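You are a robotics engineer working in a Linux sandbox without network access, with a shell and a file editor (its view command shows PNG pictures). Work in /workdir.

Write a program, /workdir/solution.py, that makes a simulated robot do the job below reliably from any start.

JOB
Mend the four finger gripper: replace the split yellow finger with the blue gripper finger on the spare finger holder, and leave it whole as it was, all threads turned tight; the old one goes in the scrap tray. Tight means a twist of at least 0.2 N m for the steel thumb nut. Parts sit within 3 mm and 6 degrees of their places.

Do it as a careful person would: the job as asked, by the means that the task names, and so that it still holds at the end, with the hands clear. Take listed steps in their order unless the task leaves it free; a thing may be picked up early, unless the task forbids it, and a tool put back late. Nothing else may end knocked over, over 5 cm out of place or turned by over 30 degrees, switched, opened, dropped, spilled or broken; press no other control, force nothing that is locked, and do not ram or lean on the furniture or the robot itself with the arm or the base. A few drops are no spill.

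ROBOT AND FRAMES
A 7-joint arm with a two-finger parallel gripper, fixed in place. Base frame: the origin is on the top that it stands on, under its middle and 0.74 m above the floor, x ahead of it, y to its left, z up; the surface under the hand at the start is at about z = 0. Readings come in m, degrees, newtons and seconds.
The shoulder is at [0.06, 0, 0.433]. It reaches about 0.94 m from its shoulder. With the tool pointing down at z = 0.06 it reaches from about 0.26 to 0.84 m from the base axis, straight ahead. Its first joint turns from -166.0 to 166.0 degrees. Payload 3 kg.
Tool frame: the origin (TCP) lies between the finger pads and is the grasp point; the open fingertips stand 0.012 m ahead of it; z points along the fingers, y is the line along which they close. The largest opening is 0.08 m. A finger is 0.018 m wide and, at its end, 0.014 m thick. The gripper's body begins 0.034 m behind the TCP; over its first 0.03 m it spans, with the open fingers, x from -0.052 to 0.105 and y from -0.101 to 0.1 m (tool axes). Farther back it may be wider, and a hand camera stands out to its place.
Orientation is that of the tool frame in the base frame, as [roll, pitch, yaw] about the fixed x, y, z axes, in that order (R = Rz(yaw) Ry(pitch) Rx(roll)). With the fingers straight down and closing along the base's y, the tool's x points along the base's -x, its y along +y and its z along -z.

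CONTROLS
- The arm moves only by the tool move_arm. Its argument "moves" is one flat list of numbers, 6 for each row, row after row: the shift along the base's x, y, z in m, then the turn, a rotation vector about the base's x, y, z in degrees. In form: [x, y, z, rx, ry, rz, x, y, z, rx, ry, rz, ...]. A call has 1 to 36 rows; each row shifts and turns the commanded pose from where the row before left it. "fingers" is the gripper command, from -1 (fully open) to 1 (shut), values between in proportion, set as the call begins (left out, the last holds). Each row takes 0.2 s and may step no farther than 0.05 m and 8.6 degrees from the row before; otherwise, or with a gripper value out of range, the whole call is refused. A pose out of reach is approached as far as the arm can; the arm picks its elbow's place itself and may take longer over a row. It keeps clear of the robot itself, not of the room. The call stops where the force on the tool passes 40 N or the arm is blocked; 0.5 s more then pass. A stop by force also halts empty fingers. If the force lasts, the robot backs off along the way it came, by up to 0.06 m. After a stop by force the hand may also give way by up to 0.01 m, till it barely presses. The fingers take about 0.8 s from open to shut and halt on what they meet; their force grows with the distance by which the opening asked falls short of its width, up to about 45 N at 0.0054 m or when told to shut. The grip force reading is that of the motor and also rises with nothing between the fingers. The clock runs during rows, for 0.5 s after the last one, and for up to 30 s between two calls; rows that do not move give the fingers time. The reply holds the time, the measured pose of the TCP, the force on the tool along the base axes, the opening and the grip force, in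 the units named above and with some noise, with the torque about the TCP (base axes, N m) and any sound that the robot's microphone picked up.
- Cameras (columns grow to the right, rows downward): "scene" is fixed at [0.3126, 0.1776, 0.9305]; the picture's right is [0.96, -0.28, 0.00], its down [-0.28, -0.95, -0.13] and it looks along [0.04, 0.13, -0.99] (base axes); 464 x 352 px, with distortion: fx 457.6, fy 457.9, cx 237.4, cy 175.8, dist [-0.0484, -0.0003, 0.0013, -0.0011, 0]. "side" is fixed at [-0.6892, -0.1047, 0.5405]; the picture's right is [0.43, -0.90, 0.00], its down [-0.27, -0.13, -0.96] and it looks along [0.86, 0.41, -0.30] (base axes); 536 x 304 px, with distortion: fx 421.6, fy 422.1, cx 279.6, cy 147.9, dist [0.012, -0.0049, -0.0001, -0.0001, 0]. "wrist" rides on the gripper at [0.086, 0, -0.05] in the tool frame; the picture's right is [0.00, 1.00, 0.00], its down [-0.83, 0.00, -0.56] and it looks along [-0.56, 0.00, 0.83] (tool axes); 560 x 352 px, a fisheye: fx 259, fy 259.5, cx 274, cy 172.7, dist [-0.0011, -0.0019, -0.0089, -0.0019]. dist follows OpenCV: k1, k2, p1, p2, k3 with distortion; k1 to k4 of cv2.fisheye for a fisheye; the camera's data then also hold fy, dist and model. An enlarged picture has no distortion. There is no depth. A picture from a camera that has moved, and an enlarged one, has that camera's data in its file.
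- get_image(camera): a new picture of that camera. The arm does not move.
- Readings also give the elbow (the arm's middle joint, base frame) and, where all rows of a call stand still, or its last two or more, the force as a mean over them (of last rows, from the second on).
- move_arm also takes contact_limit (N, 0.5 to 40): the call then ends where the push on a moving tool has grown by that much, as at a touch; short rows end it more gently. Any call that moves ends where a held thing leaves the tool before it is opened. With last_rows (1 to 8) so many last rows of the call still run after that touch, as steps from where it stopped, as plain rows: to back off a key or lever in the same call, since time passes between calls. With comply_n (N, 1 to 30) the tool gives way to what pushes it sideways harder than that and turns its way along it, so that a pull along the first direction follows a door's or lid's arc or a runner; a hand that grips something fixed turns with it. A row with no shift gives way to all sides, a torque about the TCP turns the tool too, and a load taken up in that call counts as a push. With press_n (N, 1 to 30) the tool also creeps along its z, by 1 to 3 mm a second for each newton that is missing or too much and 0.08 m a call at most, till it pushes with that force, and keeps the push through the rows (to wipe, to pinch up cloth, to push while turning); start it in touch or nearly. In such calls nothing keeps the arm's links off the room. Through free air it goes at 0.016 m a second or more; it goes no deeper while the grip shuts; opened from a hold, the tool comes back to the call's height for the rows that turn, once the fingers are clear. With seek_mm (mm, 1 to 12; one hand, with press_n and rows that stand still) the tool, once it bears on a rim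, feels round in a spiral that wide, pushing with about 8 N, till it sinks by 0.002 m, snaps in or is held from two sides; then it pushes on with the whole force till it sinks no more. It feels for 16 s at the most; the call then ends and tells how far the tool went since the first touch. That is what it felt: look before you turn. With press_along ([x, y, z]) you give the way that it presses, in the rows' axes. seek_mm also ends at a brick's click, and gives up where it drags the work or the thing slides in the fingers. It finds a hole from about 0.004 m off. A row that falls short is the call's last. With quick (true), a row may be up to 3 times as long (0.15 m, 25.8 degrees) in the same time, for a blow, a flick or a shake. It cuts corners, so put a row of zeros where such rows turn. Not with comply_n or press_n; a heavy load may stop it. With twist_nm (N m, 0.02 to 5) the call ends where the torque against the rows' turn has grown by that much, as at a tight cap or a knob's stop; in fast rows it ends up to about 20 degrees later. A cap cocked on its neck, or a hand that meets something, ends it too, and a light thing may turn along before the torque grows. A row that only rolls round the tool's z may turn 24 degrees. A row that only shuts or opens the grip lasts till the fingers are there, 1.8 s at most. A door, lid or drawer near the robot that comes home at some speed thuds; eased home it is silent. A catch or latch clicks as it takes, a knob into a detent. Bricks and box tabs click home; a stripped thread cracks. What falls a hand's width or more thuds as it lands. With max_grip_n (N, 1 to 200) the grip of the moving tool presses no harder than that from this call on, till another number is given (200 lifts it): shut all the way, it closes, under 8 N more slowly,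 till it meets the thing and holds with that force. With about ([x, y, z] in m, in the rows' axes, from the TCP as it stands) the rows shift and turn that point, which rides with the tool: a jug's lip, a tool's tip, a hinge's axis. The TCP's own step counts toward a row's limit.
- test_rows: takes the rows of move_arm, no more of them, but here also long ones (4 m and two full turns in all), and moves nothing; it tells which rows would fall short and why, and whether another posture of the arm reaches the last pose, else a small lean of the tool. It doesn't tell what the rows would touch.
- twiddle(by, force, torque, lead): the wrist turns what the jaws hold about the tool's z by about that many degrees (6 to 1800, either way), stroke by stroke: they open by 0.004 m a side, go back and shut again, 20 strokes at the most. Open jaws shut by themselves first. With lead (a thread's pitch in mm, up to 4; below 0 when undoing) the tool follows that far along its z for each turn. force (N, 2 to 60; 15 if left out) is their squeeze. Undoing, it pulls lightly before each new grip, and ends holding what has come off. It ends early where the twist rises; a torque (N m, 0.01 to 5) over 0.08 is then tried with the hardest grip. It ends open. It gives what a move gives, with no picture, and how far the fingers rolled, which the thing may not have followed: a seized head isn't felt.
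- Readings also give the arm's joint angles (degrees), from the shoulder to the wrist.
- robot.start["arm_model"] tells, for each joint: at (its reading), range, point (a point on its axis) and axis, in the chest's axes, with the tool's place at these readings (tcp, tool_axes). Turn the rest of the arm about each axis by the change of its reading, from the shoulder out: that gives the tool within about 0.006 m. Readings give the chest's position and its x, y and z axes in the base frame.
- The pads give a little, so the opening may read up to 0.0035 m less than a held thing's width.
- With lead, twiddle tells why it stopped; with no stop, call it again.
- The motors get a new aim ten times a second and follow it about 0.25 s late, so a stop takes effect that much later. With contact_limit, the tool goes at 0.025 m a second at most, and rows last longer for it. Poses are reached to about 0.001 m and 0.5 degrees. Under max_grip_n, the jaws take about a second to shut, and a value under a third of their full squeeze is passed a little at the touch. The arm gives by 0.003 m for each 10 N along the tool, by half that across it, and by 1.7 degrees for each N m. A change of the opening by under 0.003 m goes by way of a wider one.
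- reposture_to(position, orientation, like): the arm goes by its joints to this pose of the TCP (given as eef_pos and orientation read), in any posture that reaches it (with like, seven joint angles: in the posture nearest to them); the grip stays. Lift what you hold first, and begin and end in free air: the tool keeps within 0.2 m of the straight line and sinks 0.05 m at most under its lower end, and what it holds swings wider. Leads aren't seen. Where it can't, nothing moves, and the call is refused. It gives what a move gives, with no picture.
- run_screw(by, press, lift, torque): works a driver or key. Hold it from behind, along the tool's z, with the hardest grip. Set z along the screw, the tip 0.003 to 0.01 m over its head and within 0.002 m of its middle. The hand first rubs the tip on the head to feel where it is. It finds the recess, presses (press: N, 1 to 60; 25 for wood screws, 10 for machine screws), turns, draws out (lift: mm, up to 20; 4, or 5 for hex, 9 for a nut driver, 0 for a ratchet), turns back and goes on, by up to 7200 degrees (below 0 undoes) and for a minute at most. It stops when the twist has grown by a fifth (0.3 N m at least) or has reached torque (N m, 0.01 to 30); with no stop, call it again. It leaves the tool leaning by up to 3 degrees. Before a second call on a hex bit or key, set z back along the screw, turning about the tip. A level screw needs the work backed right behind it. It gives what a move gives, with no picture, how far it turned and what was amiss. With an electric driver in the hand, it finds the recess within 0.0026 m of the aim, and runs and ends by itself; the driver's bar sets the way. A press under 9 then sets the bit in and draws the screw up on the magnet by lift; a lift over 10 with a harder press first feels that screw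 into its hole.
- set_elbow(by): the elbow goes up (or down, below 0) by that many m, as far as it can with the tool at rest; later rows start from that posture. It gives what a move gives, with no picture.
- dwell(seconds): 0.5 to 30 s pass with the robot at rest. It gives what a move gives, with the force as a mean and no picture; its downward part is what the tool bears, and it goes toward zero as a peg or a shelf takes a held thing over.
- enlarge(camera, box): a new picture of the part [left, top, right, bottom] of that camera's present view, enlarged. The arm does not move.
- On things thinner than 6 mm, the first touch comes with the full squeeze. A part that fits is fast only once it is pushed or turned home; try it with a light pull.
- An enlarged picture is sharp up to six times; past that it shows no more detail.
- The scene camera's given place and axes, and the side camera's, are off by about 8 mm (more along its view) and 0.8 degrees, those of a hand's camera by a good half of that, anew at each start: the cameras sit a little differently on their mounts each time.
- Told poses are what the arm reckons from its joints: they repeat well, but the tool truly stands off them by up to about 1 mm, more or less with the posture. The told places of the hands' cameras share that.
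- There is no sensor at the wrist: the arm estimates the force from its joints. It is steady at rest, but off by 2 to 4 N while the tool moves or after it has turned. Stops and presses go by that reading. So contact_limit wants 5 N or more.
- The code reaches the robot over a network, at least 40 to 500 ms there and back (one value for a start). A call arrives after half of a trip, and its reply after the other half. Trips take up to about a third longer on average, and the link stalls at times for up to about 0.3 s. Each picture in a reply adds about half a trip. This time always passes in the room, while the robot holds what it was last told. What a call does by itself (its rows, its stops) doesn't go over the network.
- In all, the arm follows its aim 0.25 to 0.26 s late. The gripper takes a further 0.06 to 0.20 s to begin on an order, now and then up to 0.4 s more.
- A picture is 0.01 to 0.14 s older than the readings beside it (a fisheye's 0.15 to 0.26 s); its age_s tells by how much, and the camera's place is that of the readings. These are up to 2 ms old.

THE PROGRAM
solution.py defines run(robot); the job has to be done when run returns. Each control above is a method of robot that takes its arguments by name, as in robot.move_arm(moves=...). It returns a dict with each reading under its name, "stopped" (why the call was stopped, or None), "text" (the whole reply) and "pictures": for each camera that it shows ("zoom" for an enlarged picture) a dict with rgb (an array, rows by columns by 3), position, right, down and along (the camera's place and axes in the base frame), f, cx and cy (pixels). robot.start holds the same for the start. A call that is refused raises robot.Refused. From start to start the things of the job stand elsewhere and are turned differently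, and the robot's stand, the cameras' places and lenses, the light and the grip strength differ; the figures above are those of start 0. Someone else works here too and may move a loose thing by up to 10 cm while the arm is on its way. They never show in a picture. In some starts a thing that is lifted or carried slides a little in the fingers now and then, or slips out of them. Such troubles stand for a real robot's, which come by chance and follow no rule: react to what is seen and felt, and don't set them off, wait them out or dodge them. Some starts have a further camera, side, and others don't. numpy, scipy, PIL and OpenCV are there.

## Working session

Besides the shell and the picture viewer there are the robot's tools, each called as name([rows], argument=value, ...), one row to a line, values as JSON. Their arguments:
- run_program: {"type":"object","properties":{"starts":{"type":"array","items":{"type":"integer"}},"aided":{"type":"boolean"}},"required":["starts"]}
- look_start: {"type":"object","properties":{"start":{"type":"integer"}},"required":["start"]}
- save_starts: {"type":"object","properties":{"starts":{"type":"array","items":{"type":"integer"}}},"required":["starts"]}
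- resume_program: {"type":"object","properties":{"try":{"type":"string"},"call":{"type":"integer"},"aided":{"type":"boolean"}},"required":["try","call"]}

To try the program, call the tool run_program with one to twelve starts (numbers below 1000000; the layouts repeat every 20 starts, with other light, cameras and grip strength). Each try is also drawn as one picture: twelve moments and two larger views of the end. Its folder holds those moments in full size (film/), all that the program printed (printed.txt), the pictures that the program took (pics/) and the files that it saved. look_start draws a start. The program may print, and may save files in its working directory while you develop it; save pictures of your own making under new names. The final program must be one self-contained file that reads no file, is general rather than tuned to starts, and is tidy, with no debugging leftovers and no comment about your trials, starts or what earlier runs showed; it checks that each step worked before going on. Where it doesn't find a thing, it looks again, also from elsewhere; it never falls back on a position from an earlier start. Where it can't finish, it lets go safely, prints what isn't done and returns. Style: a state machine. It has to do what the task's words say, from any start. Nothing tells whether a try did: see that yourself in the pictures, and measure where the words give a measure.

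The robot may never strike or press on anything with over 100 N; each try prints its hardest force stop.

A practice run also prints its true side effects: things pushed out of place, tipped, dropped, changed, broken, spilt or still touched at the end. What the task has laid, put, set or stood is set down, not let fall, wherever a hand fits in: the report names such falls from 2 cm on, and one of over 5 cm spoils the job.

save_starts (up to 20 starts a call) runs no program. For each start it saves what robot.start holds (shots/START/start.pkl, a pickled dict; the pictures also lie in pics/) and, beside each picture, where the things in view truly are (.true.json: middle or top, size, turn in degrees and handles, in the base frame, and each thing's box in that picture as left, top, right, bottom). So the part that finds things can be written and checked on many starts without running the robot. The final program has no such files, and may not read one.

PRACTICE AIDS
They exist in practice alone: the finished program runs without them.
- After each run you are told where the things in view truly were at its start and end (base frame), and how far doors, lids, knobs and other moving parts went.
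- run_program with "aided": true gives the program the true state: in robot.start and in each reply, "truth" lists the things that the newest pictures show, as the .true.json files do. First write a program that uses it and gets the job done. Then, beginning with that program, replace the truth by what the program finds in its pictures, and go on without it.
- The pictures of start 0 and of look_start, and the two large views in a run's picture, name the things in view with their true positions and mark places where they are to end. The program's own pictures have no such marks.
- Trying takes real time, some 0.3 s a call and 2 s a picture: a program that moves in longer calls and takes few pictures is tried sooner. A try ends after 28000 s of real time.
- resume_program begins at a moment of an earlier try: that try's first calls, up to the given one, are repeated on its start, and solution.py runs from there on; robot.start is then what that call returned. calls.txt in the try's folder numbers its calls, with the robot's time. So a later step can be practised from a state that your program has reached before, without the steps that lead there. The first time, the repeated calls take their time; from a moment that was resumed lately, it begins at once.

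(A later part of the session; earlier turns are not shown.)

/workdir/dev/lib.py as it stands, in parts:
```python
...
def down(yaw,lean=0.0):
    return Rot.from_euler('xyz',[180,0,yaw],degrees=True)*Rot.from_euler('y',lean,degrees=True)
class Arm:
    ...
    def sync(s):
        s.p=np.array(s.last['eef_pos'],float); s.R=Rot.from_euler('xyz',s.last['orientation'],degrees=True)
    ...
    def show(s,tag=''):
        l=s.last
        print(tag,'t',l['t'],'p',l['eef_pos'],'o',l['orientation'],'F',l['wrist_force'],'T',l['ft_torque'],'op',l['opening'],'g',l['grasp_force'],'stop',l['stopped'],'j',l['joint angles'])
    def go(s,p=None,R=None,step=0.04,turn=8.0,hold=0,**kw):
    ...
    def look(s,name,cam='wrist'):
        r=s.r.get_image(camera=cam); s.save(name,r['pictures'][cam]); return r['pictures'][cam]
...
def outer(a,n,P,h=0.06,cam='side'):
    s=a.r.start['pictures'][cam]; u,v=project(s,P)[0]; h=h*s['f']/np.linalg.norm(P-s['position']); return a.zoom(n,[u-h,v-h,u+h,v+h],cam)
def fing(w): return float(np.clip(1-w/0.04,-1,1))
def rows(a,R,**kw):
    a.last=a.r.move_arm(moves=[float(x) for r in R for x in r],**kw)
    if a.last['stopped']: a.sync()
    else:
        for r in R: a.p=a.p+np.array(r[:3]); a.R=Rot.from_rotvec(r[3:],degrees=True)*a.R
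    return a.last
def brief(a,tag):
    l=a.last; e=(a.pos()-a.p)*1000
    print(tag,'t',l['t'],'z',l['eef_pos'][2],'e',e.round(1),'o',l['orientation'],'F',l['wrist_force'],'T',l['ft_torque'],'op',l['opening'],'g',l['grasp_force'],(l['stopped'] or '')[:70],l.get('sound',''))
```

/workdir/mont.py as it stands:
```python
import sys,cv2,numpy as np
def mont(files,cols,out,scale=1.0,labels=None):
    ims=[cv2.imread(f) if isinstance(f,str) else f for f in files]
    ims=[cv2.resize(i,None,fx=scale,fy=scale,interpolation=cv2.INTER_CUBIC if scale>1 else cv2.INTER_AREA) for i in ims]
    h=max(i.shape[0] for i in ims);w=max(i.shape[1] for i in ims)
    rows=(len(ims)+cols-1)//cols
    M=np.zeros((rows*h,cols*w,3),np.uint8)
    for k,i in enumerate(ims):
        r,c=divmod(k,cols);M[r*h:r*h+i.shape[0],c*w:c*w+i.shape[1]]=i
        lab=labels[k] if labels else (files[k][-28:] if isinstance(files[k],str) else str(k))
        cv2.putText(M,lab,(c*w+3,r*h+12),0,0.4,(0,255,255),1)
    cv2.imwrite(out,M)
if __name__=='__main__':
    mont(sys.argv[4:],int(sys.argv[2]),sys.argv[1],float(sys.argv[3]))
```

resume_program(try="006_start18", call=55, aided=true)

```text
start 18: the program ran to its end; ended at 309 s after 115 calls; force stops 0; side effects: mend nut0 is still touched; picture: runs/007_start18/film.png
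truly, at the start (base frame, m): blue gripper finger middle [0.332, 0.318, 0.115], turned 135.0 degrees; blue gripper finger middle [0.296, 0.415, 0.049], turned 74.0 degrees; blue gripper finger middle [0.368, 0.283, 0.115], turned -45.0 degrees; blue gripper finger middle [0.339, 0.255, 0.115], turned -45.0 degrees; retainer plate middle [0.336, 0.286, 0.076], turned -135.0 degrees; red spacer middle [0.384, 0.334, 0.085], turned -135.0 degrees; red spacer middle [0.288, 0.238, 0.085], turned -135.0 degrees; steel thumb nut middle [0.384, 0.334, 0.097], turned -135.0 degrees; steel thumb nut middle [0.288, 0.238, 0.097], turned -135.0 degrees; split yellow finger middle [0.304, 0.29, 0.115], turned 135.0 degrees; mend scrap top [0.555, 0.477, 0.004], turned -135.0 degrees; spare finger holder middle [0.095, 0.187, 0.007], turned -135.0 degrees
truly, at the end (base frame, m): blue gripper finger middle [0.332, 0.318, 0.115], turned 135.0 degrees; blue gripper finger middle [0.296, 0.415, 0.049], turned 74.0 degrees; blue gripper finger middle [0.368, 0.283, 0.115], turned -45.0 degrees; blue gripper finger middle [0.339, 0.255, 0.115], turned -45.0 degrees; retainer plate middle [0.336, 0.286, 0.076], turned -135.0 degrees; red spacer middle [0.384, 0.335, 0.085], turned -134.0 degrees; red spacer middle [0.288, 0.238, 0.085], turned -135.0 degrees; steel thumb nut middle [0.384, 0.335, 0.121], turned -125.0 degrees; steel thumb nut middle [0.288, 0.238, 0.097], turned -135.0 degrees; split yellow finger middle [0.304, 0.29, 0.115], turned 135.0 degrees; mend scrap top [0.555, 0.477, 0.004], turned -135.0 degrees; gripper leaflet middle [0.498, 0.156, 0.133], turned -137.0 degrees; scrap tray middle [0.555, 0.477, 0.015], turned -135.0 degrees; spare finger holder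 middle [0.095, 0.187, 0.007], turned -135.0 degrees; stock carton middle [0.76, 0.286, 0.035], turned -138.0 degrees; stock carton middle [0.804, 0.33, 0.025], turned -133.0 degrees
99.8] F [-3.0, -2.0, 1.6] T [0.12, -0.18, 0.4] op 0.0252 g 24.8  
   pull t 233.2 z 0.1056 e [ 0.  -0.5 -5. ] o [179.9, -19.9, -99.9] F [-0.4, -1.0, -3.9] T [0.13, -0.17, 0.38] op 0.0252 g 24.7  
    0.0 ([0.384, 0.334, 0.103], 105.0, 0)
turn12 t 242.1 z 0.1054 e [ 0.  -0.5 -3.5] o [-179.9, -19.9, -100.1] F [-2.3, 1.0, 2.4] T [-0.04, -0.27, 0.61] op 0.0254 g 24.7  
   pull t 243.4 z 0.1055 e [ 0.  -0.5 -5.4] o [-179.9, -19.9, -100.2] F [-0.4, 1.8, -3.8] T [-0.06, -0.26, 0.6] op 0.0254 g 24.8  
    0.1 ([0.384, 0.334, 0.103], 174.0, 0)
turn13 t 252.8 z 0.1055 e [ 0.  -0.1 -3.6] o [-179.9, -20.1, -100.0] F [-1.0, -0.7, 2.1] T [-0.21, -0.17, 0.38] op 0.0248 g 24.6  
   pull t 254.1 z 0.1056 e [ 0.  -0.1 -5.5] o [180.0, -20.0, -99.9] F [-1.5, 3.2, -6.8] T [-0.25, -0.17, 0.38] op 0.0248 g 24.4  
    0.1 ([0.384, 0.334, 0.104], -115.0, 0)
turn14 t 263.1 z 0.1056 e [-0.2 -0.8 -3.8] o [180.0, -20.0, -99.8] F [-1.1, -0.5, 1.6] T [-0.2, -0.24, 0.4] op 0.0254 g 25.6  
   pull t 264.4 z 0.1056 e [-0.2 -0.8 -5.8] o [180.0, -20.0, -99.8] F [0.2, 0.5, -5.2] T [-0.14, -0.26, 0.42] op 0.0254 g 24.6  
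    0.0 ([0.384, 0.334, 0.104], -45.0, 0)
turn15 t 273.3 z 0.1053 e [ 0.3 -0.1 -4.3] o [179.7, -20.1, -99.7] F [-1.8, 0.4, 1.3] T [-0.11, -0.23, 0.36] op 0.0254 g 24.7  
   pull t 274.7 z 0.1054 e [ 0.3 -0.1 -6.2] o [179.7, -20.0, -99.8] F [-1.0, 2.8, -4.6] T [-0.13, -0.23, 0.32] op 0.0254 g 24.8  
    0.1 ([0.384, 0.334, 0.104], 25.0, 0)
turn16 t 283.9 z 0.1055 e [ 0.1 -0.5 -4.3] o [180.0, -20.1, -99.8] F [0.4, -0.7, 3.1] T [0.11, 0.02, 0.36] op 0.0248 g 24.8  
   pull t 285.3 z 0.1055 e [ 0.1 -0.5 -6.3] o [180.0, -20.1, -99.9] F [2.5, 0.9, -2.8] T [0.06, 0.02, 0.36] op 0.0248 g 24.6  
    0.0 ([0.384, 0.334, 0.104], 95.0, 0)
turn17 t 294.3 z 0.106 e [ 0.  -0.7 -4.1] o [179.9, -20.0, -99.9] F [-2.8, -1.3, 4.8] T [-0.19, -0.32, 0.36] op 0.0255 g 24.9  
   pull t 295.6 z 0.1061 e [ 0.  -0.6 -6. ] o [180.0, -20.0, -99.8] F [-2.3, 0.2, -2.5] T [-0.13, -0.41, 0.41] op 0.0254 g 24.5  
    0.1 ([0.384, 0.334, 0.105], 165.0, 0)
turn18 t 305.1 z 0.1055 e [-0.2 -0.3 -4.8] o [-180.0, -19.9, -99.8] F [-4.8, -0.6, 0.6] T [0.03, -0.31, 0.33] op 0.0255 g 25.2  
   pull t 306.4 z 0.1074 e [-0.2 -0.2 -4.9] o [-180.0, -19.9, -99.9] F [-5.5, 1.3, 0.3] T [-0.07, -0.28, 0.33] op 0.0255 g 24.6  
    1.9 ([0.384, 0.335, 0.107], -125.0, 0)
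lift t 308.4 z 0.1222 e [-0.1 -0.3 -5.1] o [-180.0, -19.9, -99.9] F [3.2, -1.1, -1.5] T [0.02, 0.29, -0.06] op 0.0255 g 25.1  
([0.384, 0.335, 0.121], -125.0, 0)
```

```bash
cd /workdir; cat > dev/e6.py <<'E'
def run(robot):
    a=Arm(robot)
    C=np.array([0.2652,0.2864,0])
    N=C-0.068*U
    # small steps
    for k in range(3): rows(a,[[0,0,0.00004,0,0,0]]*25); brief(a,'tiny')
    for k in range(3): rows(a,[[0,0,0.00014,0,0,0.04]]*10); brief(a,'tiny2')
    for k in range(3): rows(a,[[0,0,0.0003,0,0,0]]); brief(a,'small')
    a.sync()
    a.go(N+0.25*Z,down(225),fingers=fing(0.036)); a.show('over')
    a.go(N+0.25*Z+0.1*V,down(300)); a.look('plat0'); a.go(N+0.25*Z,down(360)); a.look('plat1');  a.go(N+0.25*Z,down(405)); a.look('plat2'); a.show('405')
    def test(p,R):
        d=p-a.p; w=(R*a.R.inv()).as_rotvec(degrees=True)
        r=robot.test_rows(moves=[float(x) for x in list(d)+list(w)]+[0,0,0,0,0,35,0,0,0,0,0,-70]); print(r['text'],[k for k in r])
    a.go(N+0.2*Z,down(405,20)); a.show('B up'); test(N+0.104*Z,down(405,20))
    a.go(N+0.12*Z,down(405,20),contact_limit=10); a.show('B down')
    for k in range(3):
        a.go(R=down(440,20)); a.show('B+'); a.go(R=down(370,20)); a.show('B-')
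    outer(a,'sB',N+0.12*Z,0.2,'scene')
    a.go(R=down(405,20)); a.go(N+0.25*Z); a.go(R=down(315)); a.go(R=down(225)); a.show('over')
    a.go(N+0.2*Z,down(225,-20)); a.show('A up'); test(N+0.104*Z,down(225,-20))
    a.go(N+0.13*Z,down(225,-20),contact_limit=10); a.show('A down')
    for k in range(3):
        a.go(R=down(260,-20)); a.show('A+'); a.go(R=down(190,-20)); a.show('A-')
E
cat dev/lib.py dev/e6.py > solution.py
```

```text
(no output)
```

run_program(starts=[0], aided=true)

```text
start 0: the program ran to its end; ended at 86 s after 39 calls; force stops 0; side effects: pressed on wallx- with the arm or base; picture: runs/008_start0/film.png
truly, at the start (base frame, m): blue gripper finger middle [0.262, 0.318, 0.115], turned 135.0 degrees; blue gripper finger middle [0.244, 0.136, 0.049], turned -9.0 degrees; blue gripper finger middle [0.297, 0.283, 0.115], turned -45.0 degrees; blue gripper finger middle [0.269, 0.255, 0.115], turned -45.0 degrees; retainer plate middle [0.265, 0.286, 0.076], turned -135.0 degrees; red spacer middle [0.217, 0.238, 0.085], turned -135.0 degrees; steel thumb nut middle [0.313, 0.334, 0.097], turned -135.0 degrees; steel thumb nut middle [0.217, 0.238, 0.097], turned -135.0 degrees; split yellow finger middle [0.233, 0.29, 0.115], turned 135.0 degrees; mend scrap top [0.393, 0.389, 0.004], turned 142.0 degrees; scrap tray middle [0.393, 0.389, 0.015], turned 142.0 degrees; gripper leaflet middle [0.464, 0.142, 0.133], turned -138.0 degrees
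truly, at the end (base frame, m): blue gripper finger middle [0.262, 0.318, 0.115], turned 135.0 degrees; blue gripper finger middle [0.244, 0.136, 0.049], turned -9.0 degrees; blue gripper finger middle [0.297, 0.283, 0.115], turned -45.0 degrees; blue gripper finger middle [0.269, 0.255, 0.115], turned -45.0 degrees; retainer plate middle [0.265, 0.286, 0.076], turned -135.0 degrees; red spacer middle [0.313, 0.334, 0.085], turned -135.0 degrees; red spacer middle [0.217, 0.238, 0.085], turned -135.0 degrees; steel thumb nut middle [0.313, 0.334, 0.097], turned -135.0 degrees; steel thumb nut middle [0.217, 0.238, 0.097], turned -135.0 degrees; split yellow finger middle [0.233, 0.29, 0.115], turned 135.0 degrees; mend scrap top [0.393, 0.389, 0.004], turned 142.0 degrees; gripper leaflet middle [0.464, 0.142, 0.133], turned -138.0 degrees; spare finger holder middle [0.025, 0.187, 0.007], turned -135.0 degrees; scrap tray middle [0.393, 0.389, 0.015], turned 142.0 degrees
up t 68.4 p [0.1984, 0.2526, 0.3542] o [163.5, -1.0, -156.3] F [5.5, 1.1, 2.6] T [0.0, -0.02, 0.15] op 0.0357 g 0.0 stop stopped in row 1: the arm was blocked (forearm on something outside); the commanded pose is now the measured one j [85.8, -59.3, -41.0, 174.5, -26.7, 50.7, 51.4]
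would fall short: row 1, 2, 3 (row 1: the arm would meet the robot's body; short by 0.223 m and 29.0 degrees; another posture of the arm reaches the last pose) ['stopped', 'text', 'would fall short', 'truth', 'pictures']
A down t 69.9 p [0.1991, 0.252, 0.3532] o [163.8, -1.0, -156.3] F [-0.2, 0.6, 0.3] T [0.09, 0.2, -0.02] op 0.0357 g 0.1 stop stopped in row 1: the arm was blocked (forearm on something outside); the commanded pose is now the measured one j [85.7, -59.3, -41.1, 174.5, -27.1, 50.8, 51.6]
A+ t 71.8 p [0.1981, 0.2508, 0.3531] o [164.3, -1.0, -156.4] F [0.1, 0.4, -1.8] T [0.04, 0.23, -0.16] op 0.0357 g 0.0 stop stopped in row 1: the arm was blocked (forearm on something outside); the commanded pose is now the measured one j [85.8, -59.4, -40.9, 174.5, -27.3, 51.2, 51.9]
A- t 75.8 p [0.1988, 0.2497, 0.3514] o [164.7, -1.1, -156.8] F [-0.7, 1.4, -1.4] T [-0.15, 0.1, -0.05] op 0.0357 g 0.0 stop stopped in row 1: the arm was blocked (forearm on something outside); the commanded pose is now the measured one j [85.8, -59.3, -41.1, 174.6, -27.8, 51.3, 52.6]
A+ t 78.8 p [0.1999, 0.2486, 0.3504] o [165.0, -1.0, -156.9] F [-0.4, 1.1, -1.2] T [-0.05, 0.14, 0.05] op 0.0357 g 0.1 stop stopped in row 1: the arm was blocked (forearm on something outside); the commanded pose is now the measured one j [85.8, -59.2, -41.2, 174.6, -28.3, 51.5, 52.8]
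A- t 79.9 p [0.2006, 0.2482, 0.3495] o [165.3, -0.9, -157.0] F [-0.9, 0.8, -1.7] T [0.04, 0.2, 0.02] op 0.0357 g 0.1 stop stopped in row 1: the arm was blocked (forearm on something outside); the commanded pose is now the measured one j [85.7, -59.2, -41.3, 174.6, -28.8, 51.6, 53.1]
A+ t 83.5 p [0.2019, 0.2472, 0.3488] o [165.7, -0.8, -157.0] F [-1.0, 0.1, -3.1] T [0.1, 0.23, 0.04] op 0.0357 g 0.1 stop stopped in row 2: the arm was blocked (forearm on something outside); the commanded pose is now the measured one j [85.8, -59.1, -41.5, 174.5, -29.3, 51.8, 53.3]
A- t 86.1 p [0.2049, 0.2432, 0.3441] o [167.3, -0.8, -158.0] F [0.2, -1.2, -4.7] T [0.4, 0.41, 0.04] op 0.0357 g 0.2 stop stopped in row 1: the arm was blocked (forearm on something outside); the commanded pose is now the measured one j [85.9, -59.1, -42.4, 174.5, -31.4, 52.8, 55.1]
```

```bash
cd /workdir; cat runs/008*/printed.txt | cut -c1-330
```

```text
tiny t 5.6 z 0.3261 e [ 0.1  0.  -1. ] o [-180.0, 0.0, 180.0] F [-0.2, -0.6, 0.1] T [-0.02, 0.0, -0.03] op 0.08 g 0.1  
tiny t 11.2 z 0.3261 e [ 0.1  0.  -2. ] o [-180.0, 0.0, 180.0] F [-0.4, -0.7, 0.0] T [0.05, -0.01, 0.0] op 0.08 g 0.0  
tiny t 16.9 z 0.3261 e [ 0.1  0.  -3. ] o [-180.0, 0.0, 180.0] F [-0.6, -0.8, -0.3] T [0.09, -0.1, 0.03] op 0.08 g 0.1  
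tiny2 t 19.5 z 0.3272 e [ 0.3  0.  -3.3] o [180.0, 0.0, -179.6] F [-0.6, -0.2, -0.3] T [-0.05, -0.09, 0.05] op 0.08 g 0.0  
tiny2 t 22.2 z 0.3283 e [ 0.2 -0.1 -3.6] o [180.0, 0.0, -179.5] F [0.0, 0.2, -0.3] T [-0.01, 0.13, 0.03] op 0.08 g 0.1  
tiny2 t 24.8 z 0.3292 e [ 0.1 -0.2 -4.1] o [180.0, 0.0, -179.1] F [0.1, 0.6, -0.5] T [-0.15, 0.07, 0.02] op 0.08 g 0.1  
small t 25.7 z 0.3293 e [ 0.1 -0.2 -4.3] o [180.0, 0.0, -179.1] F [0.4, 0.6, -0.6] T [-0.16, 0.09, 0.02] op 0.08 g 0.1  
small t 26.5 z 0.3301 e [ 0.3 -0.1 -3.8] o [180.0, 0.0, -179.1] F [0.5, 0.7, -1.0] T [-0.16, 0.28, -0.04] op 0.08 g 0.1  
small t 27.4 z 0.33 e [ 0.3 -0.1 -4.2] o [180.0, 0.0, -179.1] F [0.5, 0.7, -0.9] T [-0.19, 0.24, -0.08] op 0.08 g 0.1  
over t 29.9 p [0.2173, 0.2382, 0.2507] o [-179.9, 0.0, -134.9] F [-2.8, 0.9, 0.7] T [-0.28, 0.06, 0.05] op 0.0357 g 0.2 stop None j [95.0, -34.1, -52.3, 173.5, -45.7, 38.4, 41.6]
405 t 38.3 p [0.1904, 0.2641, 0.2485] o [-180.0, 0.2, -12.1] F [-6.9, 2.9, -2.1] T [-0.44, -0.39, 0.12] op 0.0357 g 0.0 stop stopped in row 4: the arm was blocked (forearm on something outside); the commanded pose is now the measured one j [113.0, -39.2, -64.9, 170.7, -55.4, 43.7, -67.3]
B up t 40.2 p [0.1974, 0.257, 0.2346] o [-177.8, -5.4, 3.4] F [-6.4, 1.3, -0.8] T [-0.41, -0.14, 0.11] op 0.0357 g 0.0 stop None j [103.9, -30.0, -57.6, 173.9, -60.0, 31.9, -80.3]
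would fall short: row 1, 2, 3 (row 1: the arm would meet the robot's body; short by 0.095 m and 0.0 degrees; another posture of the arm reaches the last pose) ['stopped', 'text', 'would fall short', 'truth', 'pictures']
B down t 41.2 p [0.1977, 0.2568, 0.2327] o [-177.8, -5.4, 3.3] F [-0.1, -0.1, -1.0] T [0.13, -0.06, 0.3] op 0.0357 g 0.1 stop None j [104.2, -29.2, -57.9, 173.8, -60.1, 31.2, -80.1]
B+ t 42.0 p [0.1977, 0.2568, 0.2328] o [-177.8, -5.4, 3.3] F [-0.3, -0.1, -1.2] T [0.19, -0.08, 0.32] op 0.0357 g 0.0 stop None j [104.2, -29.2, -57.9, 173.8, -60.1, 31.2, -80.1]
B- t 44.5 p [0.1976, 0.2571, 0.2325] o [-177.9, -5.1, -67.1] F [1.1, 0.3, 0.0] T [0.2, 0.03, -0.03] op 0.0357 g 0.1 stop None j [99.4, -23.3, -46.0, 171.9, -42.8, 33.5, -19.2]
B+ t 47.0 p [0.1975, 0.257, 0.2325] o [-178.0, -5.3, 3.4] F [-0.2, 0.5, -1.0] T [-0.01, -0.18, 0.0] op 0.0357 g 0.1 stop None j [104.2, -28.9, -57.7, 173.7, -59.4, 31.2, -80.5]
B- t 49.4 p [0.198, 0.257, 0.2327] o [-177.8, -5.1, -67.0] F [0.6, 0.6, 0.4] T [0.11, 0.0, 0.04] op 0.0357 g 0.1 stop None j [99.0, -23.3, -45.6, 171.9, -42.7, 33.4, -19.4]
B+ t 51.9 p [0.1972, 0.2569, 0.2323] o [-178.0, -5.3, 3.3] F [0.9, 1.9, -0.5] T [-0.03, 0.03, 0.0] op 0.0357 g 0.2 stop None j [104.1, -28.8, -57.6, 173.8, -59.5, 31.1, -80.3]
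B- t 54.4 p [0.1977, 0.257, 0.2324] o [-177.8, -5.2, -66.7] F [0.6, 1.0, 0.9] T [0.0, 0.01, -0.07] op 0.0357 g 0.0 stop None j [99.0, -23.2, -45.5, 171.9, -42.7, 33.3, -19.6]
over t 66.0 p [0.1987, 0.2541, 0.3573] o [163.1, -1.1, -156.2] F [4.7, 0.8, 2.4] T [0.21, 0.04, 0.07] op 0.0357 g 0.1 stop stopped in row 6: the arm was blocked (forearm on something outside); the commanded pose is now the measured one j [85.8, -59.4, -40.7, 174.2, -26.0, 50.7, 51.0]
A up t 68.4 p [0.1984, 0.2526, 0.3542] o [163.5, -1.0, -156.3] F [5.5, 1.1, 2.6] T [0.0, -0.02, 0.15] op 0.0357 g 0.0 stop stopped in row 1: the arm was blocked (forearm on something outside); the commanded pose is now the measured one j [85.8, -59.3, -41.0, 174.5, -26.7, 50.7, 51.4]
would fall short: row 1, 2, 3 (row 1: the arm would meet the robot's body; short by 0.223 m and 29.0 degrees; another posture of the arm reaches the last pose) ['stopped', 'text', 'would fall short', 'truth', 'pictures']
A down t 69.9 p [0.1991, 0.252, 0.3532] o [163.8, -1.0, -156.3] F [-0.2, 0.6, 0.3] T [0.09, 0.2, -0.02] op 0.0357 g 0.1 stop stopped in row 1: the arm was blocked (forearm on something outside); the commanded pose is now the measured one j [85.7, -59.3, -41.1, 174.5, -27.1, 50.8, 51.6]
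A+ t 71.8 p [0.1981, 0.2508, 0.3531] o [164.3, -1.0, -156.4] F [0.1, 0.4, -1.8] T [0.04, 0.23, -0.16] op 0.0357 g 0.0 stop stopped in row 1: the arm was blocked (forearm on something outside); the commanded pose is now the measured one j [85.8, -59.4, -40.9, 174.5, -27.3, 51.2, 51.9]
A- t 75.8 p [0.1988, 0.2497, 0.3514] o [164.7, -1.1, -156.8] F [-0.7, 1.4, -1.4] T [-0.15, 0.1, -0.05] op 0.0357 g 0.0 stop stopped in row 1: the arm was blocked (forearm on something outside); the commanded pose is now the measured one j [85.8, -59.3, -41.1, 174.6, -27.8, 51.3, 52.6]
A+ t 78.8 p [0.1999, 0.2486, 0.3504] o [165.0, -1.0, -156.9] F [-0.4, 1.1, -1.2] T [-0.05, 0.14, 0.05] op 0.0357 g 0.1 stop stopped in row 1: the arm was blocked (forearm on something outside); the commanded pose is now the measured one j [85.8, -59.2, -41.2, 174.6, -28.3, 51.5, 52.8]
A- t 79.9 p [0.2006, 0.2482, 0.3495] o [165.3, -0.9, -157.0] F [-0.9, 0.8, -1.7] T [0.04, 0.2, 0.02] op 0.0357 g 0.1 stop stopped in row 1: the arm was blocked (forearm on something outside); the commanded pose is now the measured one j [85.7, -59.2, -41.3, 174.6, -28.8, 51.6, 53.1]
A+ t 83.5 p [0.2019, 0.2472, 0.3488] o [165.7, -0.8, -157.0] F [-1.0, 0.1, -3.1] T [0.1, 0.23, 0.04] op 0.0357 g 0.1 stop stopped in row 2: the arm was blocked (forearm on something outside); the commanded pose is now the measured one j [85.8, -59.1, -41.5, 174.5, -29.3, 51.8, 53.3]
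A- t 86.1 p [0.2049, 0.2432, 0.3441] o [167.3, -0.8, -158.0] F [0.2, -1.2, -4.7] T [0.4, 0.41, 0.04] op 0.0357 g 0.2 stop stopped in row 1: the arm was blocked (forearm on something outside); the commanded pose is now the measured one j [85.9, -59.1, -42.4, 174.5, -31.4, 52.8, 55.1]
```

View /workdir/runs/008_start0/film.png

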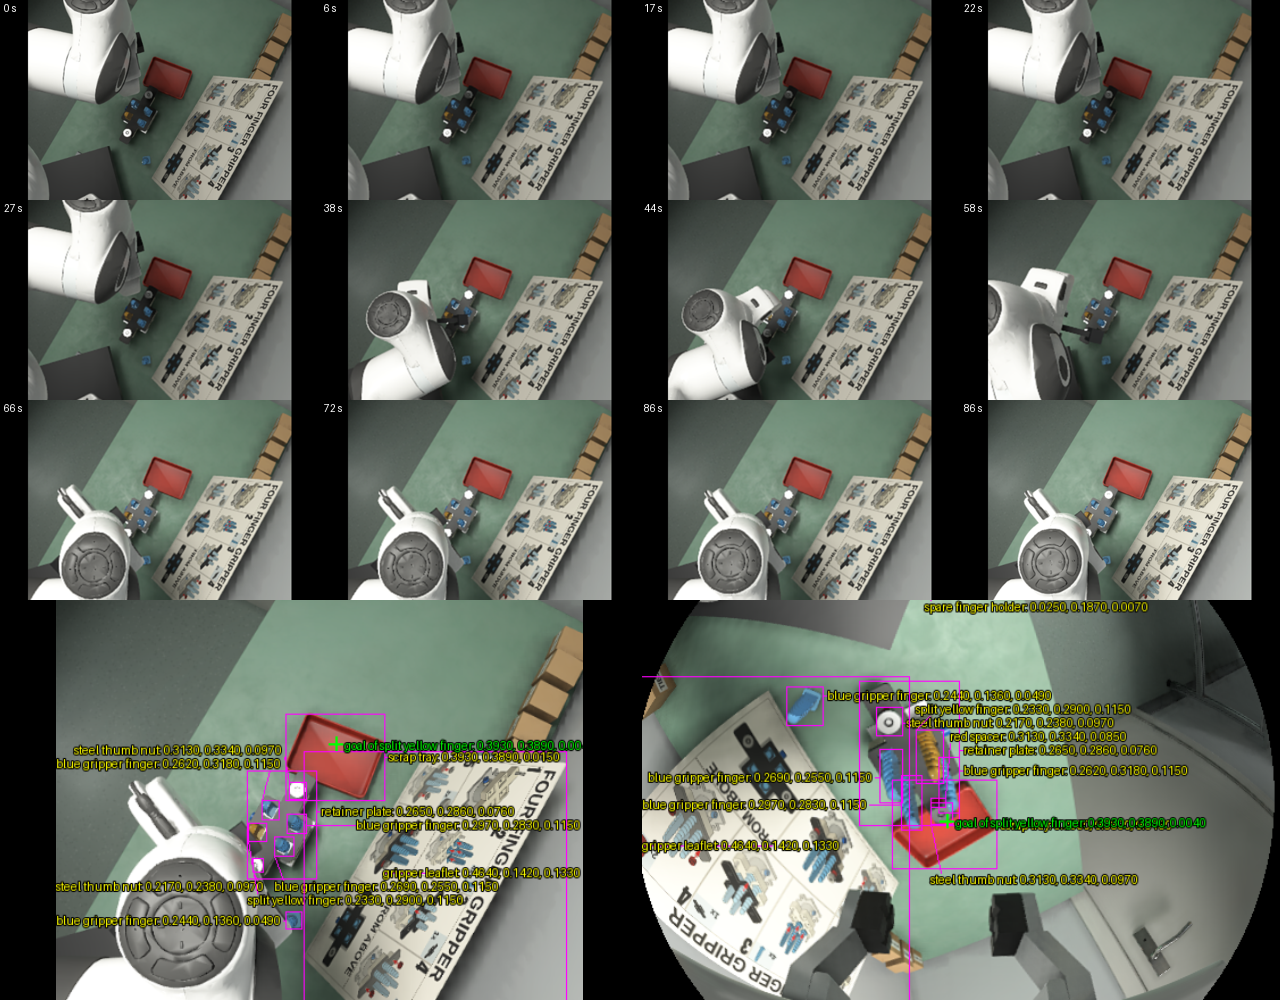

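```bash
cd /workdir/runs/008_start0; python3 ../../mont.py ../../v/a.png 2 1.2 plat0.png plat1.png plat2.png sB.png
```

```text
(no output)
```

View /workdir/v/a.png

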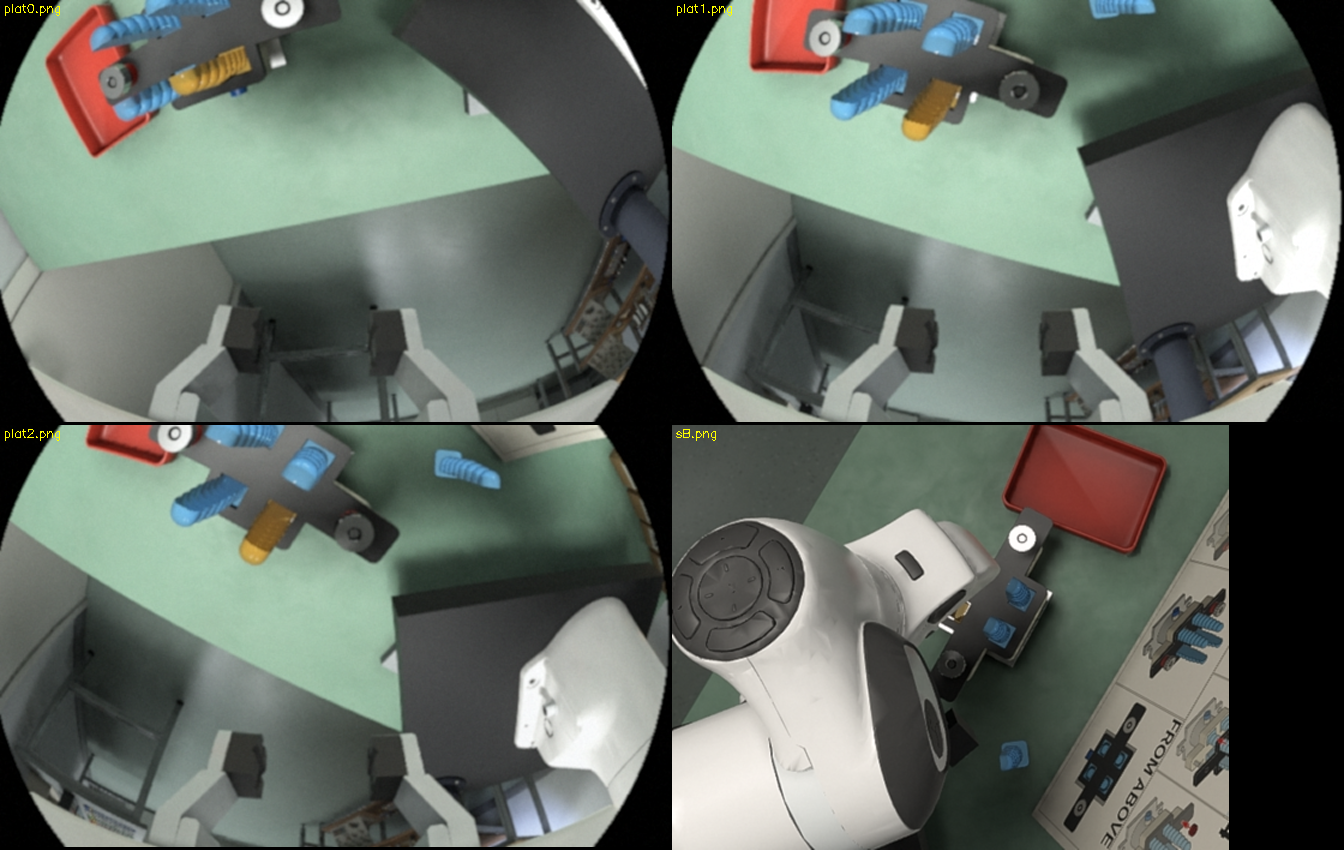

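```bash
cd /workdir; cat > dev/kin.py <<'E'
import numpy as np, pickle
from scipy.spatial.transform import Rotation as Rot
class Kin:
    def __init__(s,start):
        m=start['arm_model']; o=np.array(start['chest position'])
        s.q0=np.array(m['at']); s.rng=np.array(m['range']); s.pt=np.array(m['point'])+o
        s.ax=np.array(m['axis']); s.ax/=np.linalg.norm(s.ax,axis=1)[:,None]
        s.tcp=np.array(m['tcp'])+o; s.R0=Rot.from_matrix(np.array(m['tool_axes']).T).as_matrix()
    def fk(s,q):
        R=np.eye(3); t=np.zeros(3); P=[];A=[]
        Rs=Rot.from_rotvec(s.ax*np.radians(q-s.q0)[:,None]).as_matrix()
        for i in range(7):
            P.append(R@s.pt[i]+t); A.append(R@s.ax[i])
            t=t+R@(s.pt[i]-Rs[i]@s.pt[i]); R=R@Rs[i]
        return R@s.tcp+t,R@s.R0,np.array(P),np.array(A)
    def step(s,q,p,R,n=30):
        q=np.array(q,float)
        for _ in range(n):
            x,Rx,P,A=s.fk(q); e=np.r_[p-x,Rot.from_matrix(R@Rx.T).as_rotvec()]
            if np.abs(e).max()<1e-5: return q,True
            J=np.vstack([np.cross(A,x-P).T,A.T]); dq=J.T@np.linalg.solve(J@J.T+1e-5*np.eye(6),e)
            q+=np.degrees(dq*min(1,0.3/np.abs(dq).max()))
        return q,False
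E
cat > t1.py <<'E'
import sys; sys.path.insert(0,'dev')
from lib import *; from kin import *
np.set_printoptions(precision=3,suppress=True,linewidth=200)
k=Kin(pickle.load(open('shots/0/start.pkl','rb')))
for q,p in [([54.7, 32.2, -10.2, 127.8, 26.6, 40.6, 11.6],[0.3841, 0.3349, 0.1035]),([113.0, -39.2, -64.9, 170.7, -55.4, 43.7, -67.3],[0.1904, 0.2641, 0.2485]),([64.0, 43.1, 11.4, 149.8, 31.9, -14.6, -4.1],[0.1804, 0.3282, 0.0124]),([85.8, -59.4, -40.7, 174.2, -26.0, 50.7, 51.0],[0.1987, 0.2541, 0.3573])]:
    x,R,P,A=k.fk(np.array(q)); print((x-p)*1000,'elbow',P[3],'v',P[3]@V,'j3',P[2],P[2]@V)
rng=np.random.default_rng(0)
N=np.array([0.2652,0.2864,0])-0.068*U+0.106*Z
for name,yaw,lean in [('A',225,-17),('B',405,17),('A',190,-17),('A',260,-17)]:
    print(name,yaw); R=down(yaw,lean).as_matrix(); sol=[]
    for i in range(500):
        q,ok=k.step(rng.uniform(k.rng[:,0],k.rng[:,1]),N,R,60)
        q=(q-k.rng.mean(1)+180)%360-180+k.rng.mean(1)
        if ok and (q>k.rng[:,0]).all() and (q<k.rng[:,1]).all():
            x,_,P,A=k.fk(q); sol.append(np.r_[q,P[3],P[3]@V,P[4]])
    sol=np.array(sol); sol=sol[sol[:,1]>0]; sol=sol[np.argsort(sol[:,4])]
    for r in sol[::max(1,len(sol)//25)]: print(r[:7].round(0),r[7:])
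E
python3 t1.py
```

```text
[-0.272 -0.106  0.063] elbow [0.209 0.185 0.657] v -0.016840590004598487 j3 [0.157 0.137 0.7  ] -0.014089363815337886
[-0.291  0.015 -0.095] elbow [ 0.196 -0.13   0.7  ] v -0.23048115471262326 j3 [ 0.138 -0.184  0.678] -0.22765035749763066
[ 0.452 -0.505  0.095] elbow [0.166 0.254 0.609] v 0.06256248445992864 j3 [0.155 0.194 0.664] 0.027835548359313192
[-0.196 -0.178 -0.094] elbow [ 0.096 -0.244  0.648] v -0.24013347675610622 j3 [ 0.04  -0.271  0.594] -0.22021614614198853
A 225
[  51.   20.    3.  154. -164.   11. -189.] [ 0.174  0.145  0.703 -0.021  0.242  0.245  0.329]
[  50.   20.    3.  154. -163.   11. -189.] [ 0.176  0.143  0.703 -0.023  0.243  0.244  0.329]
[  41.   20.   10.  155. -159.   13. -197.] [ 0.19   0.131  0.703 -0.042  0.25   0.234  0.329]
[  31.   20.   17.  156. -154.   14. -205.] [ 0.206  0.115  0.702 -0.065  0.255  0.223  0.327]
[ -70.   93.   49.  171. -146.   79.   60.] [ 0.224 -0.274  0.362 -0.352  0.198  0.112  0.291]
[ -66.   88.   52.  171. -142.   74.   65.] [ 0.25  -0.263  0.395 -0.363  0.205  0.114  0.293]
[ -63.   85.   54.  170. -141.   72.   68.] [ 0.264 -0.254  0.414 -0.367  0.21   0.116  0.294]
[ -62.   84.   54.  170. -140.   71.   69.] [ 0.268 -0.251  0.421 -0.367  0.211  0.116  0.295]
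[ -15.   32.   49.  161. -137.   27.  118.] [ 0.283  0.004  0.672 -0.197  0.257  0.169  0.316]
[ -51.   68.   59.  168. -135.   59.   82.] [ 0.309 -0.196  0.51  -0.358  0.227  0.125  0.3  ]
[ -23.   37.   53.  162. -135.   32.  111.] [ 0.298 -0.029  0.655 -0.231  0.254  0.159  0.313]
[ -24.   38.   54.  163. -135.   33.  110.] [ 0.3   -0.034  0.652 -0.236  0.253  0.158  0.313]
[ -49.   65.   59.  167. -135.   56.   84.] [ 0.314 -0.184  0.526 -0.352  0.23   0.128  0.301]
[ -47.   63.   59.  167. -134.   54.   86.] [ 0.317 -0.172  0.54  -0.345  0.232  0.13   0.302]
[ -29.   42.   56.  163. -134.   36.  105.] [ 0.308 -0.06   0.636 -0.261  0.25   0.152  0.311]
[ -30.   43.   57.  164. -134.   37.  104.] [ 0.31  -0.067  0.632 -0.267  0.249  0.15   0.31 ]
[ -37.   50.   59.  165. -133.   43.   98.] [ 0.318 -0.104  0.605 -0.298  0.244  0.142  0.307]
[161.  61. -57. 165. 133.  43. -60.] [-0.2    0.161  0.549  0.255  0.091  0.22   0.291]
[159.  58. -56. 164. 133.  41. -63.] [-0.187  0.17   0.564  0.252  0.092  0.225  0.292]
[154.  52. -56. 163. 134.  36. -69.] [-0.16   0.184  0.59   0.243  0.095  0.233  0.295]
[151.  49. -55. 163. 135.  33. -72.] [-0.144  0.19   0.603  0.236  0.097  0.237  0.296]
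[145.  44. -53. 162. 137.  29. -80.] [-0.111  0.201  0.626  0.22   0.102  0.246  0.299]
[144.  43. -53. 161. 137.  28. -81.] [-0.105  0.202  0.63   0.217  0.103  0.248  0.3  ]
[138.  39. -50. 160. 140.  24. -88.] [-0.074  0.208  0.646  0.199  0.11   0.256  0.303]
[136.  37. -49. 160. 141.  23. -91.] [-0.064  0.209  0.651  0.193  0.113  0.258  0.304]
[ 115.   28.  -38.  156.  153.   14. -115.] [0.02  0.208 0.681 0.133 0.144 0.277 0.315]
[ 109.   26.  -35.  155.  157.   13. -122.] [0.038 0.206 0.686 0.118 0.153 0.28  0.318]
B 405
[  51.   20.    2.  154. -164.   11.   -8.] [ 0.174  0.145  0.703 -0.02   0.242  0.245  0.329]
[  44.   20.    7.  155. -160.   12.  -15.] [ 0.185  0.135  0.703 -0.036  0.248  0.237  0.329]
[  36.   20.   13.  156. -156.   13.  -21.] [ 0.198  0.123  0.702 -0.053  0.252  0.228  0.328]
[  32.   20.   16.  156. -155.   14.  -24.] [ 0.204  0.117  0.702 -0.061  0.254  0.224  0.327]
[  26.   21.   20.  156. -152.   15.  -29.] [ 0.213  0.107  0.701 -0.075  0.257  0.217  0.326]
[  22.   21.   24.  157. -150.   16.  -32.] [ 0.22   0.099  0.7   -0.085  0.258  0.212  0.326]
[  20.   22.   25.  157. -149.   16.  -34.] [ 0.223  0.096  0.699 -0.09   0.258  0.21   0.325]
[  15.   22.   29.  158. -147.   17.  -38.] [ 0.231  0.086  0.698 -0.102  0.26   0.205  0.324]
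[  12.   23.   31.  158. -146.   18.  -40.] [ 0.235  0.08   0.697 -0.11   0.26   0.201  0.324]
[   5.   24.   36.  159. -144.   20.  -45.] [ 0.246  0.065  0.693 -0.128  0.26   0.194  0.322]
[ -64.   86.   53.  170. -142.   73. -113.] [ 0.258 -0.259  0.405 -0.365  0.208  0.115  0.294]
[ -64.   85.   54.  170. -141.   72. -113.] [ 0.261 -0.257  0.41  -0.366  0.209  0.115  0.294]
[  -6.   28.   43.  160. -140.   23.  -54.] [ 0.266  0.035  0.684 -0.164  0.26   0.18   0.319]
[ -10.   30.   46.  161. -139.   25.  -57.] [ 0.274  0.021  0.679 -0.179  0.259  0.175  0.318]
[ -14.   32.   49.  161. -137.   27.  -61.] [ 0.281  0.008  0.673 -0.194  0.258  0.17   0.317]
[ -18.   34.   50.  162. -137.   29.  -63.] [ 0.287 -0.005  0.668 -0.207  0.257  0.166  0.315]
[ -54.   72.   58.  168. -136.   62. -102.] [ 0.302 -0.213  0.488 -0.364  0.223  0.122  0.299]
[ -23.   37.   53.  162. -135.   32.  -69.] [ 0.298 -0.029  0.655 -0.231  0.254  0.159  0.313]
[ -28.   41.   56.  163. -134.   35.  -73.] [ 0.306 -0.052  0.642 -0.253  0.251  0.153  0.311]
[ -31.   44.   57.  164. -134.   38.  -76.] [ 0.311 -0.069  0.631 -0.268  0.249  0.149  0.31 ]
[ -32.   45.   57.  164. -134.   39.  -78.] [ 0.313 -0.077  0.625 -0.276  0.248  0.148  0.309]
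[ -41.   55.   59.  166. -133.   47.  -87.] [ 0.32  -0.132  0.581 -0.319  0.24   0.136  0.305]
[ -39.   52.   59.  165. -133.   45.  -84.] [ 0.319 -0.118  0.593 -0.309  0.242  0.139  0.306]
[151.  50. -55. 163. 135.  34. 108.] [-0.147  0.189  0.601  0.238  0.097  0.236  0.296]
[143.  42. -52. 161. 137.  27.  98.] [-0.101  0.203  0.632  0.215  0.104  0.249  0.3  ]
[136.  37. -49. 160. 140.  23.  90.] [-0.065  0.209  0.651  0.194  0.112  0.258  0.304]
[131.  35. -47. 159. 143.  21.  85.] [-0.045  0.21   0.66   0.181  0.118  0.263  0.306]
[122.  31. -42. 157. 148.  17.  74.] [-0.007  0.211  0.673  0.154  0.131  0.272  0.311]
[116.  29. -39. 156. 152.  15.  67.] [0.014 0.209 0.68  0.138 0.141 0.276 0.314]
[110.  27. -35. 156. 156.  13.  59.] [0.035 0.206 0.685 0.121 0.152 0.28  0.317]
[104.  25. -32. 155. 160.  12.  52.] [0.053 0.203 0.689 0.106 0.162 0.281 0.32 ]
A 190
[  96.   27.  -32.  150. -161.    2. -141.] [0.081 0.208 0.684 0.09  0.212 0.294 0.324]
[  95.   26.  -32.  150. -159.    2. -143.] [0.084 0.207 0.685 0.087 0.215 0.291 0.325]
[  92.   25.  -30.  151. -152.    3. -153.] [0.096 0.2   0.689 0.073 0.224 0.28  0.327]
[  90.   24.  -29.  151. -150.    4. -157.] [0.101 0.196 0.691 0.067 0.228 0.276 0.328]
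[  80.   22.  -24.  153. -140.    6. -171.] [0.124 0.18  0.698 0.04  0.237 0.256 0.329]
[  76.   21.  -21.  154. -138.    8. -175.] [0.132 0.174 0.7   0.029 0.239 0.25  0.33 ]
[  75.   21.  -20.  154. -137.    8. -177.] [0.135 0.172 0.701 0.026 0.239 0.248 0.33 ]
[  68.   20.  -14.  155. -133.   10. -182.] [0.147 0.162 0.703 0.011 0.241 0.24  0.33 ]
[  63.   19.  -10.  156. -132.   11. -185.] [0.155 0.155 0.704 0.001 0.242 0.235 0.33 ]
[  60.   19.   -8.  156. -130.   12. -187.] [ 0.16   0.151  0.705 -0.006  0.242  0.232  0.329]
[  51.   19.    0.  157. -128.   14. -192.] [ 0.173  0.139  0.706 -0.024  0.242  0.225  0.329]
[  36.   19.   13.  158. -125.   18. -197.] [ 0.193  0.12   0.706 -0.051  0.241  0.216  0.328]
[  34.   19.   15.  159. -125.   18. -198.] [ 0.196  0.116  0.706 -0.056  0.241  0.214  0.328]
[  19.   21.   28.  160. -123.   23. -204.] [ 0.217  0.095  0.703 -0.087  0.24   0.207  0.328]
[  17.   21.   29.  160. -122.   23. -204.] [ 0.219  0.092  0.703 -0.09   0.24   0.206  0.327]
[122.  44. -56. 171. -38. -33. 102.] [-0.015  0.252  0.627  0.189  0.19   0.146  0.309]
[114.  36. -46. 173. -20. -29.  84.] [0.021 0.238 0.654 0.154 0.164 0.14  0.301]
[110.  34. -41. 173. -14. -28.  78.] [0.031 0.234 0.659 0.143 0.155 0.14  0.299]
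[107.  33. -37. 174.  -8. -28.  73.] [0.041 0.231 0.663 0.134 0.148 0.141 0.296]
[ 96.  29. -23. 174.   9. -28.  58.] [0.069 0.224 0.671 0.11  0.126 0.147 0.29 ]
[ 94.  29. -20. 173.  12. -28.  55.] [0.074 0.222 0.672 0.105 0.123 0.148 0.289]
[ 69.  29.   7. 171.  37. -32.  31.] [0.13  0.213 0.671 0.058 0.095 0.17  0.282]
[157.  56. -53. 161. 121.  30. -17.] [-0.182  0.172  0.569  0.25   0.074  0.24   0.279]
[154.  53. -52. 161. 121.  27. -20.] [-0.167  0.181  0.583  0.246  0.074  0.244  0.28 ]
[144.  45. -47. 158. 125.  18. -31.] [-0.118  0.203  0.617  0.227  0.078  0.259  0.282]
[135.  40. -43. 156. 131.  12. -41.] [-0.078  0.215  0.637  0.207  0.085  0.274  0.285]
[121.  34. -36. 152. 146.   5. -65.] [-0.019  0.225  0.657  0.172  0.109  0.3    0.293]
[119.  34. -35. 152. 148.   4. -69.] [-0.012  0.225  0.659  0.168  0.114  0.304  0.295]
A 260
[   5.   27.   34.  153. -163.    9.  117.] [ 0.262  0.063  0.682 -0.14   0.29   0.203  0.316]
[  -6.   31.   39.  155. -152.   12.   99.] [ 0.282  0.027  0.671 -0.18   0.294  0.177  0.308]
[ -14.   34.   43.  156. -146.   14.   89.] [ 0.293  0.001  0.662 -0.206  0.293  0.162  0.303]
[ -21.   38.   46.  158. -141.   18.   79.] [ 0.303 -0.03   0.649 -0.235  0.289  0.147  0.299]
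[ -81.   98.   45.  170. -139.   74.   12.] [ 0.165 -0.292  0.331 -0.323  0.211  0.095  0.279]
[ -77.   94.   48.  169. -137.   71.   16.] [ 0.189 -0.29   0.355 -0.339  0.216  0.095  0.279]
[ -74.   91.   50.  169. -135.   67.   19.] [ 0.208 -0.285  0.375 -0.349  0.221  0.095  0.28 ]
[ -32.   44.   51.  160. -135.   24.   65.] [ 0.313 -0.082  0.622 -0.279  0.279  0.13   0.293]
[ -70.   87.   51.  168. -134.   64.   22.] [ 0.228 -0.278  0.399 -0.358  0.226  0.096  0.28 ]
[ -65.   80.   54.  167. -132.   57.   28.] [ 0.257 -0.26   0.439 -0.366  0.235  0.098  0.281]
[ -41.   52.   54.  162. -132.   32.   54.] [ 0.315 -0.133  0.588 -0.317  0.268  0.118  0.289]
[ -61.   76.   55.  167. -131.   54.   32.] [ 0.272 -0.247  0.464 -0.367  0.24   0.1    0.282]
[ -57.   71.   55.  166. -131.   49.   36.] [ 0.287 -0.227  0.492 -0.364  0.246  0.103  0.283]
[ -52.   64.   56.  165. -130.   42.   42.] [ 0.303 -0.196  0.53  -0.353  0.254  0.107  0.285]
[ 139.   40.  -57.  164.  130.   39. -118.] [-0.076  0.208  0.645  0.2    0.137  0.231  0.316]
[ 133.   35.  -54.  163.  131.   34. -123.] [-0.045  0.208  0.662  0.178  0.142  0.237  0.318]
[ 128.   32.  -51.  162.  132.   31. -127.] [-0.021  0.206  0.673  0.161  0.146  0.241  0.319]
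[159.  64. -61. 167. 133.  59. -99.] [-0.194  0.177  0.538  0.262  0.123  0.207  0.308]
[ 103.   23.  -33.  159.  138.   21. -144.] [0.061 0.191 0.698 0.092 0.167 0.255 0.325]
[  93.   21.  -25.  158.  140.   18. -150.] [0.085 0.185 0.701 0.071 0.175 0.258 0.326]
[  86.   20.  -19.  157.  143.   17. -154.] [0.101 0.179 0.703 0.055 0.182 0.26  0.327]
[  82.   20.  -17.  157.  144.   16. -156.] [0.108 0.177 0.703 0.049 0.185 0.261 0.327]
[  78.   20.  -14.  157.  145.   15. -159.] [0.116 0.174 0.704 0.041 0.189 0.262 0.328]
[  68.   19.   -6.  156.  149.   13. -166.] [0.135 0.166 0.704 0.022 0.199 0.263 0.329]
[  63.   19.   -2.  155.  151.   12. -170.] [0.146 0.161 0.704 0.011 0.205 0.263 0.329]
[  56.   20.    3.  155.  154.   11. -175.] [ 0.158  0.155  0.703 -0.002  0.214  0.263  0.33 ]
[  49.   20.    8.  154.  158.   10. -181.] [ 0.172  0.148  0.702 -0.017  0.223  0.261  0.33 ]
```

```bash
cd /workdir; cat > t2.py <<'E'
import sys; sys.path.insert(0,'dev')
from lib import *; from kin import *
np.set_printoptions(precision=1,suppress=True,linewidth=200)
k=Kin(pickle.load(open('shots/0/start.pkl','rb')))
def track(q,p1,R1,n=20):
    q=np.array(q,float); x,R,_,_=k.fk(q); w=(R1*Rot.from_matrix(R).inv()).as_rotvec(); Q=[q]
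    for i in range(1,n+1):
        q,ok=k.step(q,x+(p1-x)*i/n,Rot.from_rotvec(w*i/n).as_matrix()@R); Q.append(q)
    return np.array(Q)
if __name__=='__main__':
    print(track([54.7, 32.2, -10.2, 127.8, 26.6, 40.6, 11.6],np.array([0.3842, 0.3343, 0.1038]),down(260,20))[-1],[60.3, 32.0, -11.1, 128.8, -6.6, 37.3, -24.0])
    print(track([79.4, -0.8, 2.1, 141.2, 0.1, 39.5, 80.1],np.array([0.13, 0.4699, 0.3001]),down(271.6))[-1],[77.4, -0.8, 4.1, 141.2, 0.2, 39.4, -10.2])
    print(track([61.6, 10.4, -9.8, 147.0, 4.8, 22.8, 92.5],np.array([0.3006, 0.2512, 0.2005]),down(225))[-1],[51.0, -2.1, -4.8, 165.5, 0.0, 16.6, 1.0])
    print(track([51.0, -2.1, -4.8, 165.5, 0.0, 16.6, 1.0],np.array([0.2721, 0.2233, 0.0999]),down(225))[-1],[45.0, 21.0, 3.3, 166.6, 7.7, -7.6, -4.5])
    print(track([57.1, -7.2, 4.0, 144.0, 0.7, 43.2, 60.5],np.array([0.2173, 0.2382, 0.2507]),down(225))[-1],[95.0, -34.1, -52.3, 173.5, -45.7, 38.4, 41.6])
E
python3 t2.py
```

```text
[ 60.4  32.  -11.2 128.8  -6.6  37.2 -24.2] [60.3, 32.0, -11.1, 128.8, -6.6, 37.3, -24.0]
[ 80.1  -0.7   1.4 141.1   0.   39.7 -10.1] [77.4, -0.8, 4.1, 141.2, 0.2, 39.4, -10.2]
[ 52.7  -2.1  -6.7 165.5  -0.9  16.6   1.8] [51.0, -2.1, -4.8, 165.5, 0.0, 16.6, 1.0]
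[ 45.7  21.    2.5 166.7   6.7  -7.8  -3.6] [45.0, 21.0, 3.3, 166.6, 7.7, -7.6, -4.5]
[ 60.1 -25.3  -5.1 176.3  -4.5  29.   14.5] [95.0, -34.1, -52.3, 173.5, -45.7, 38.4, 41.6]
```

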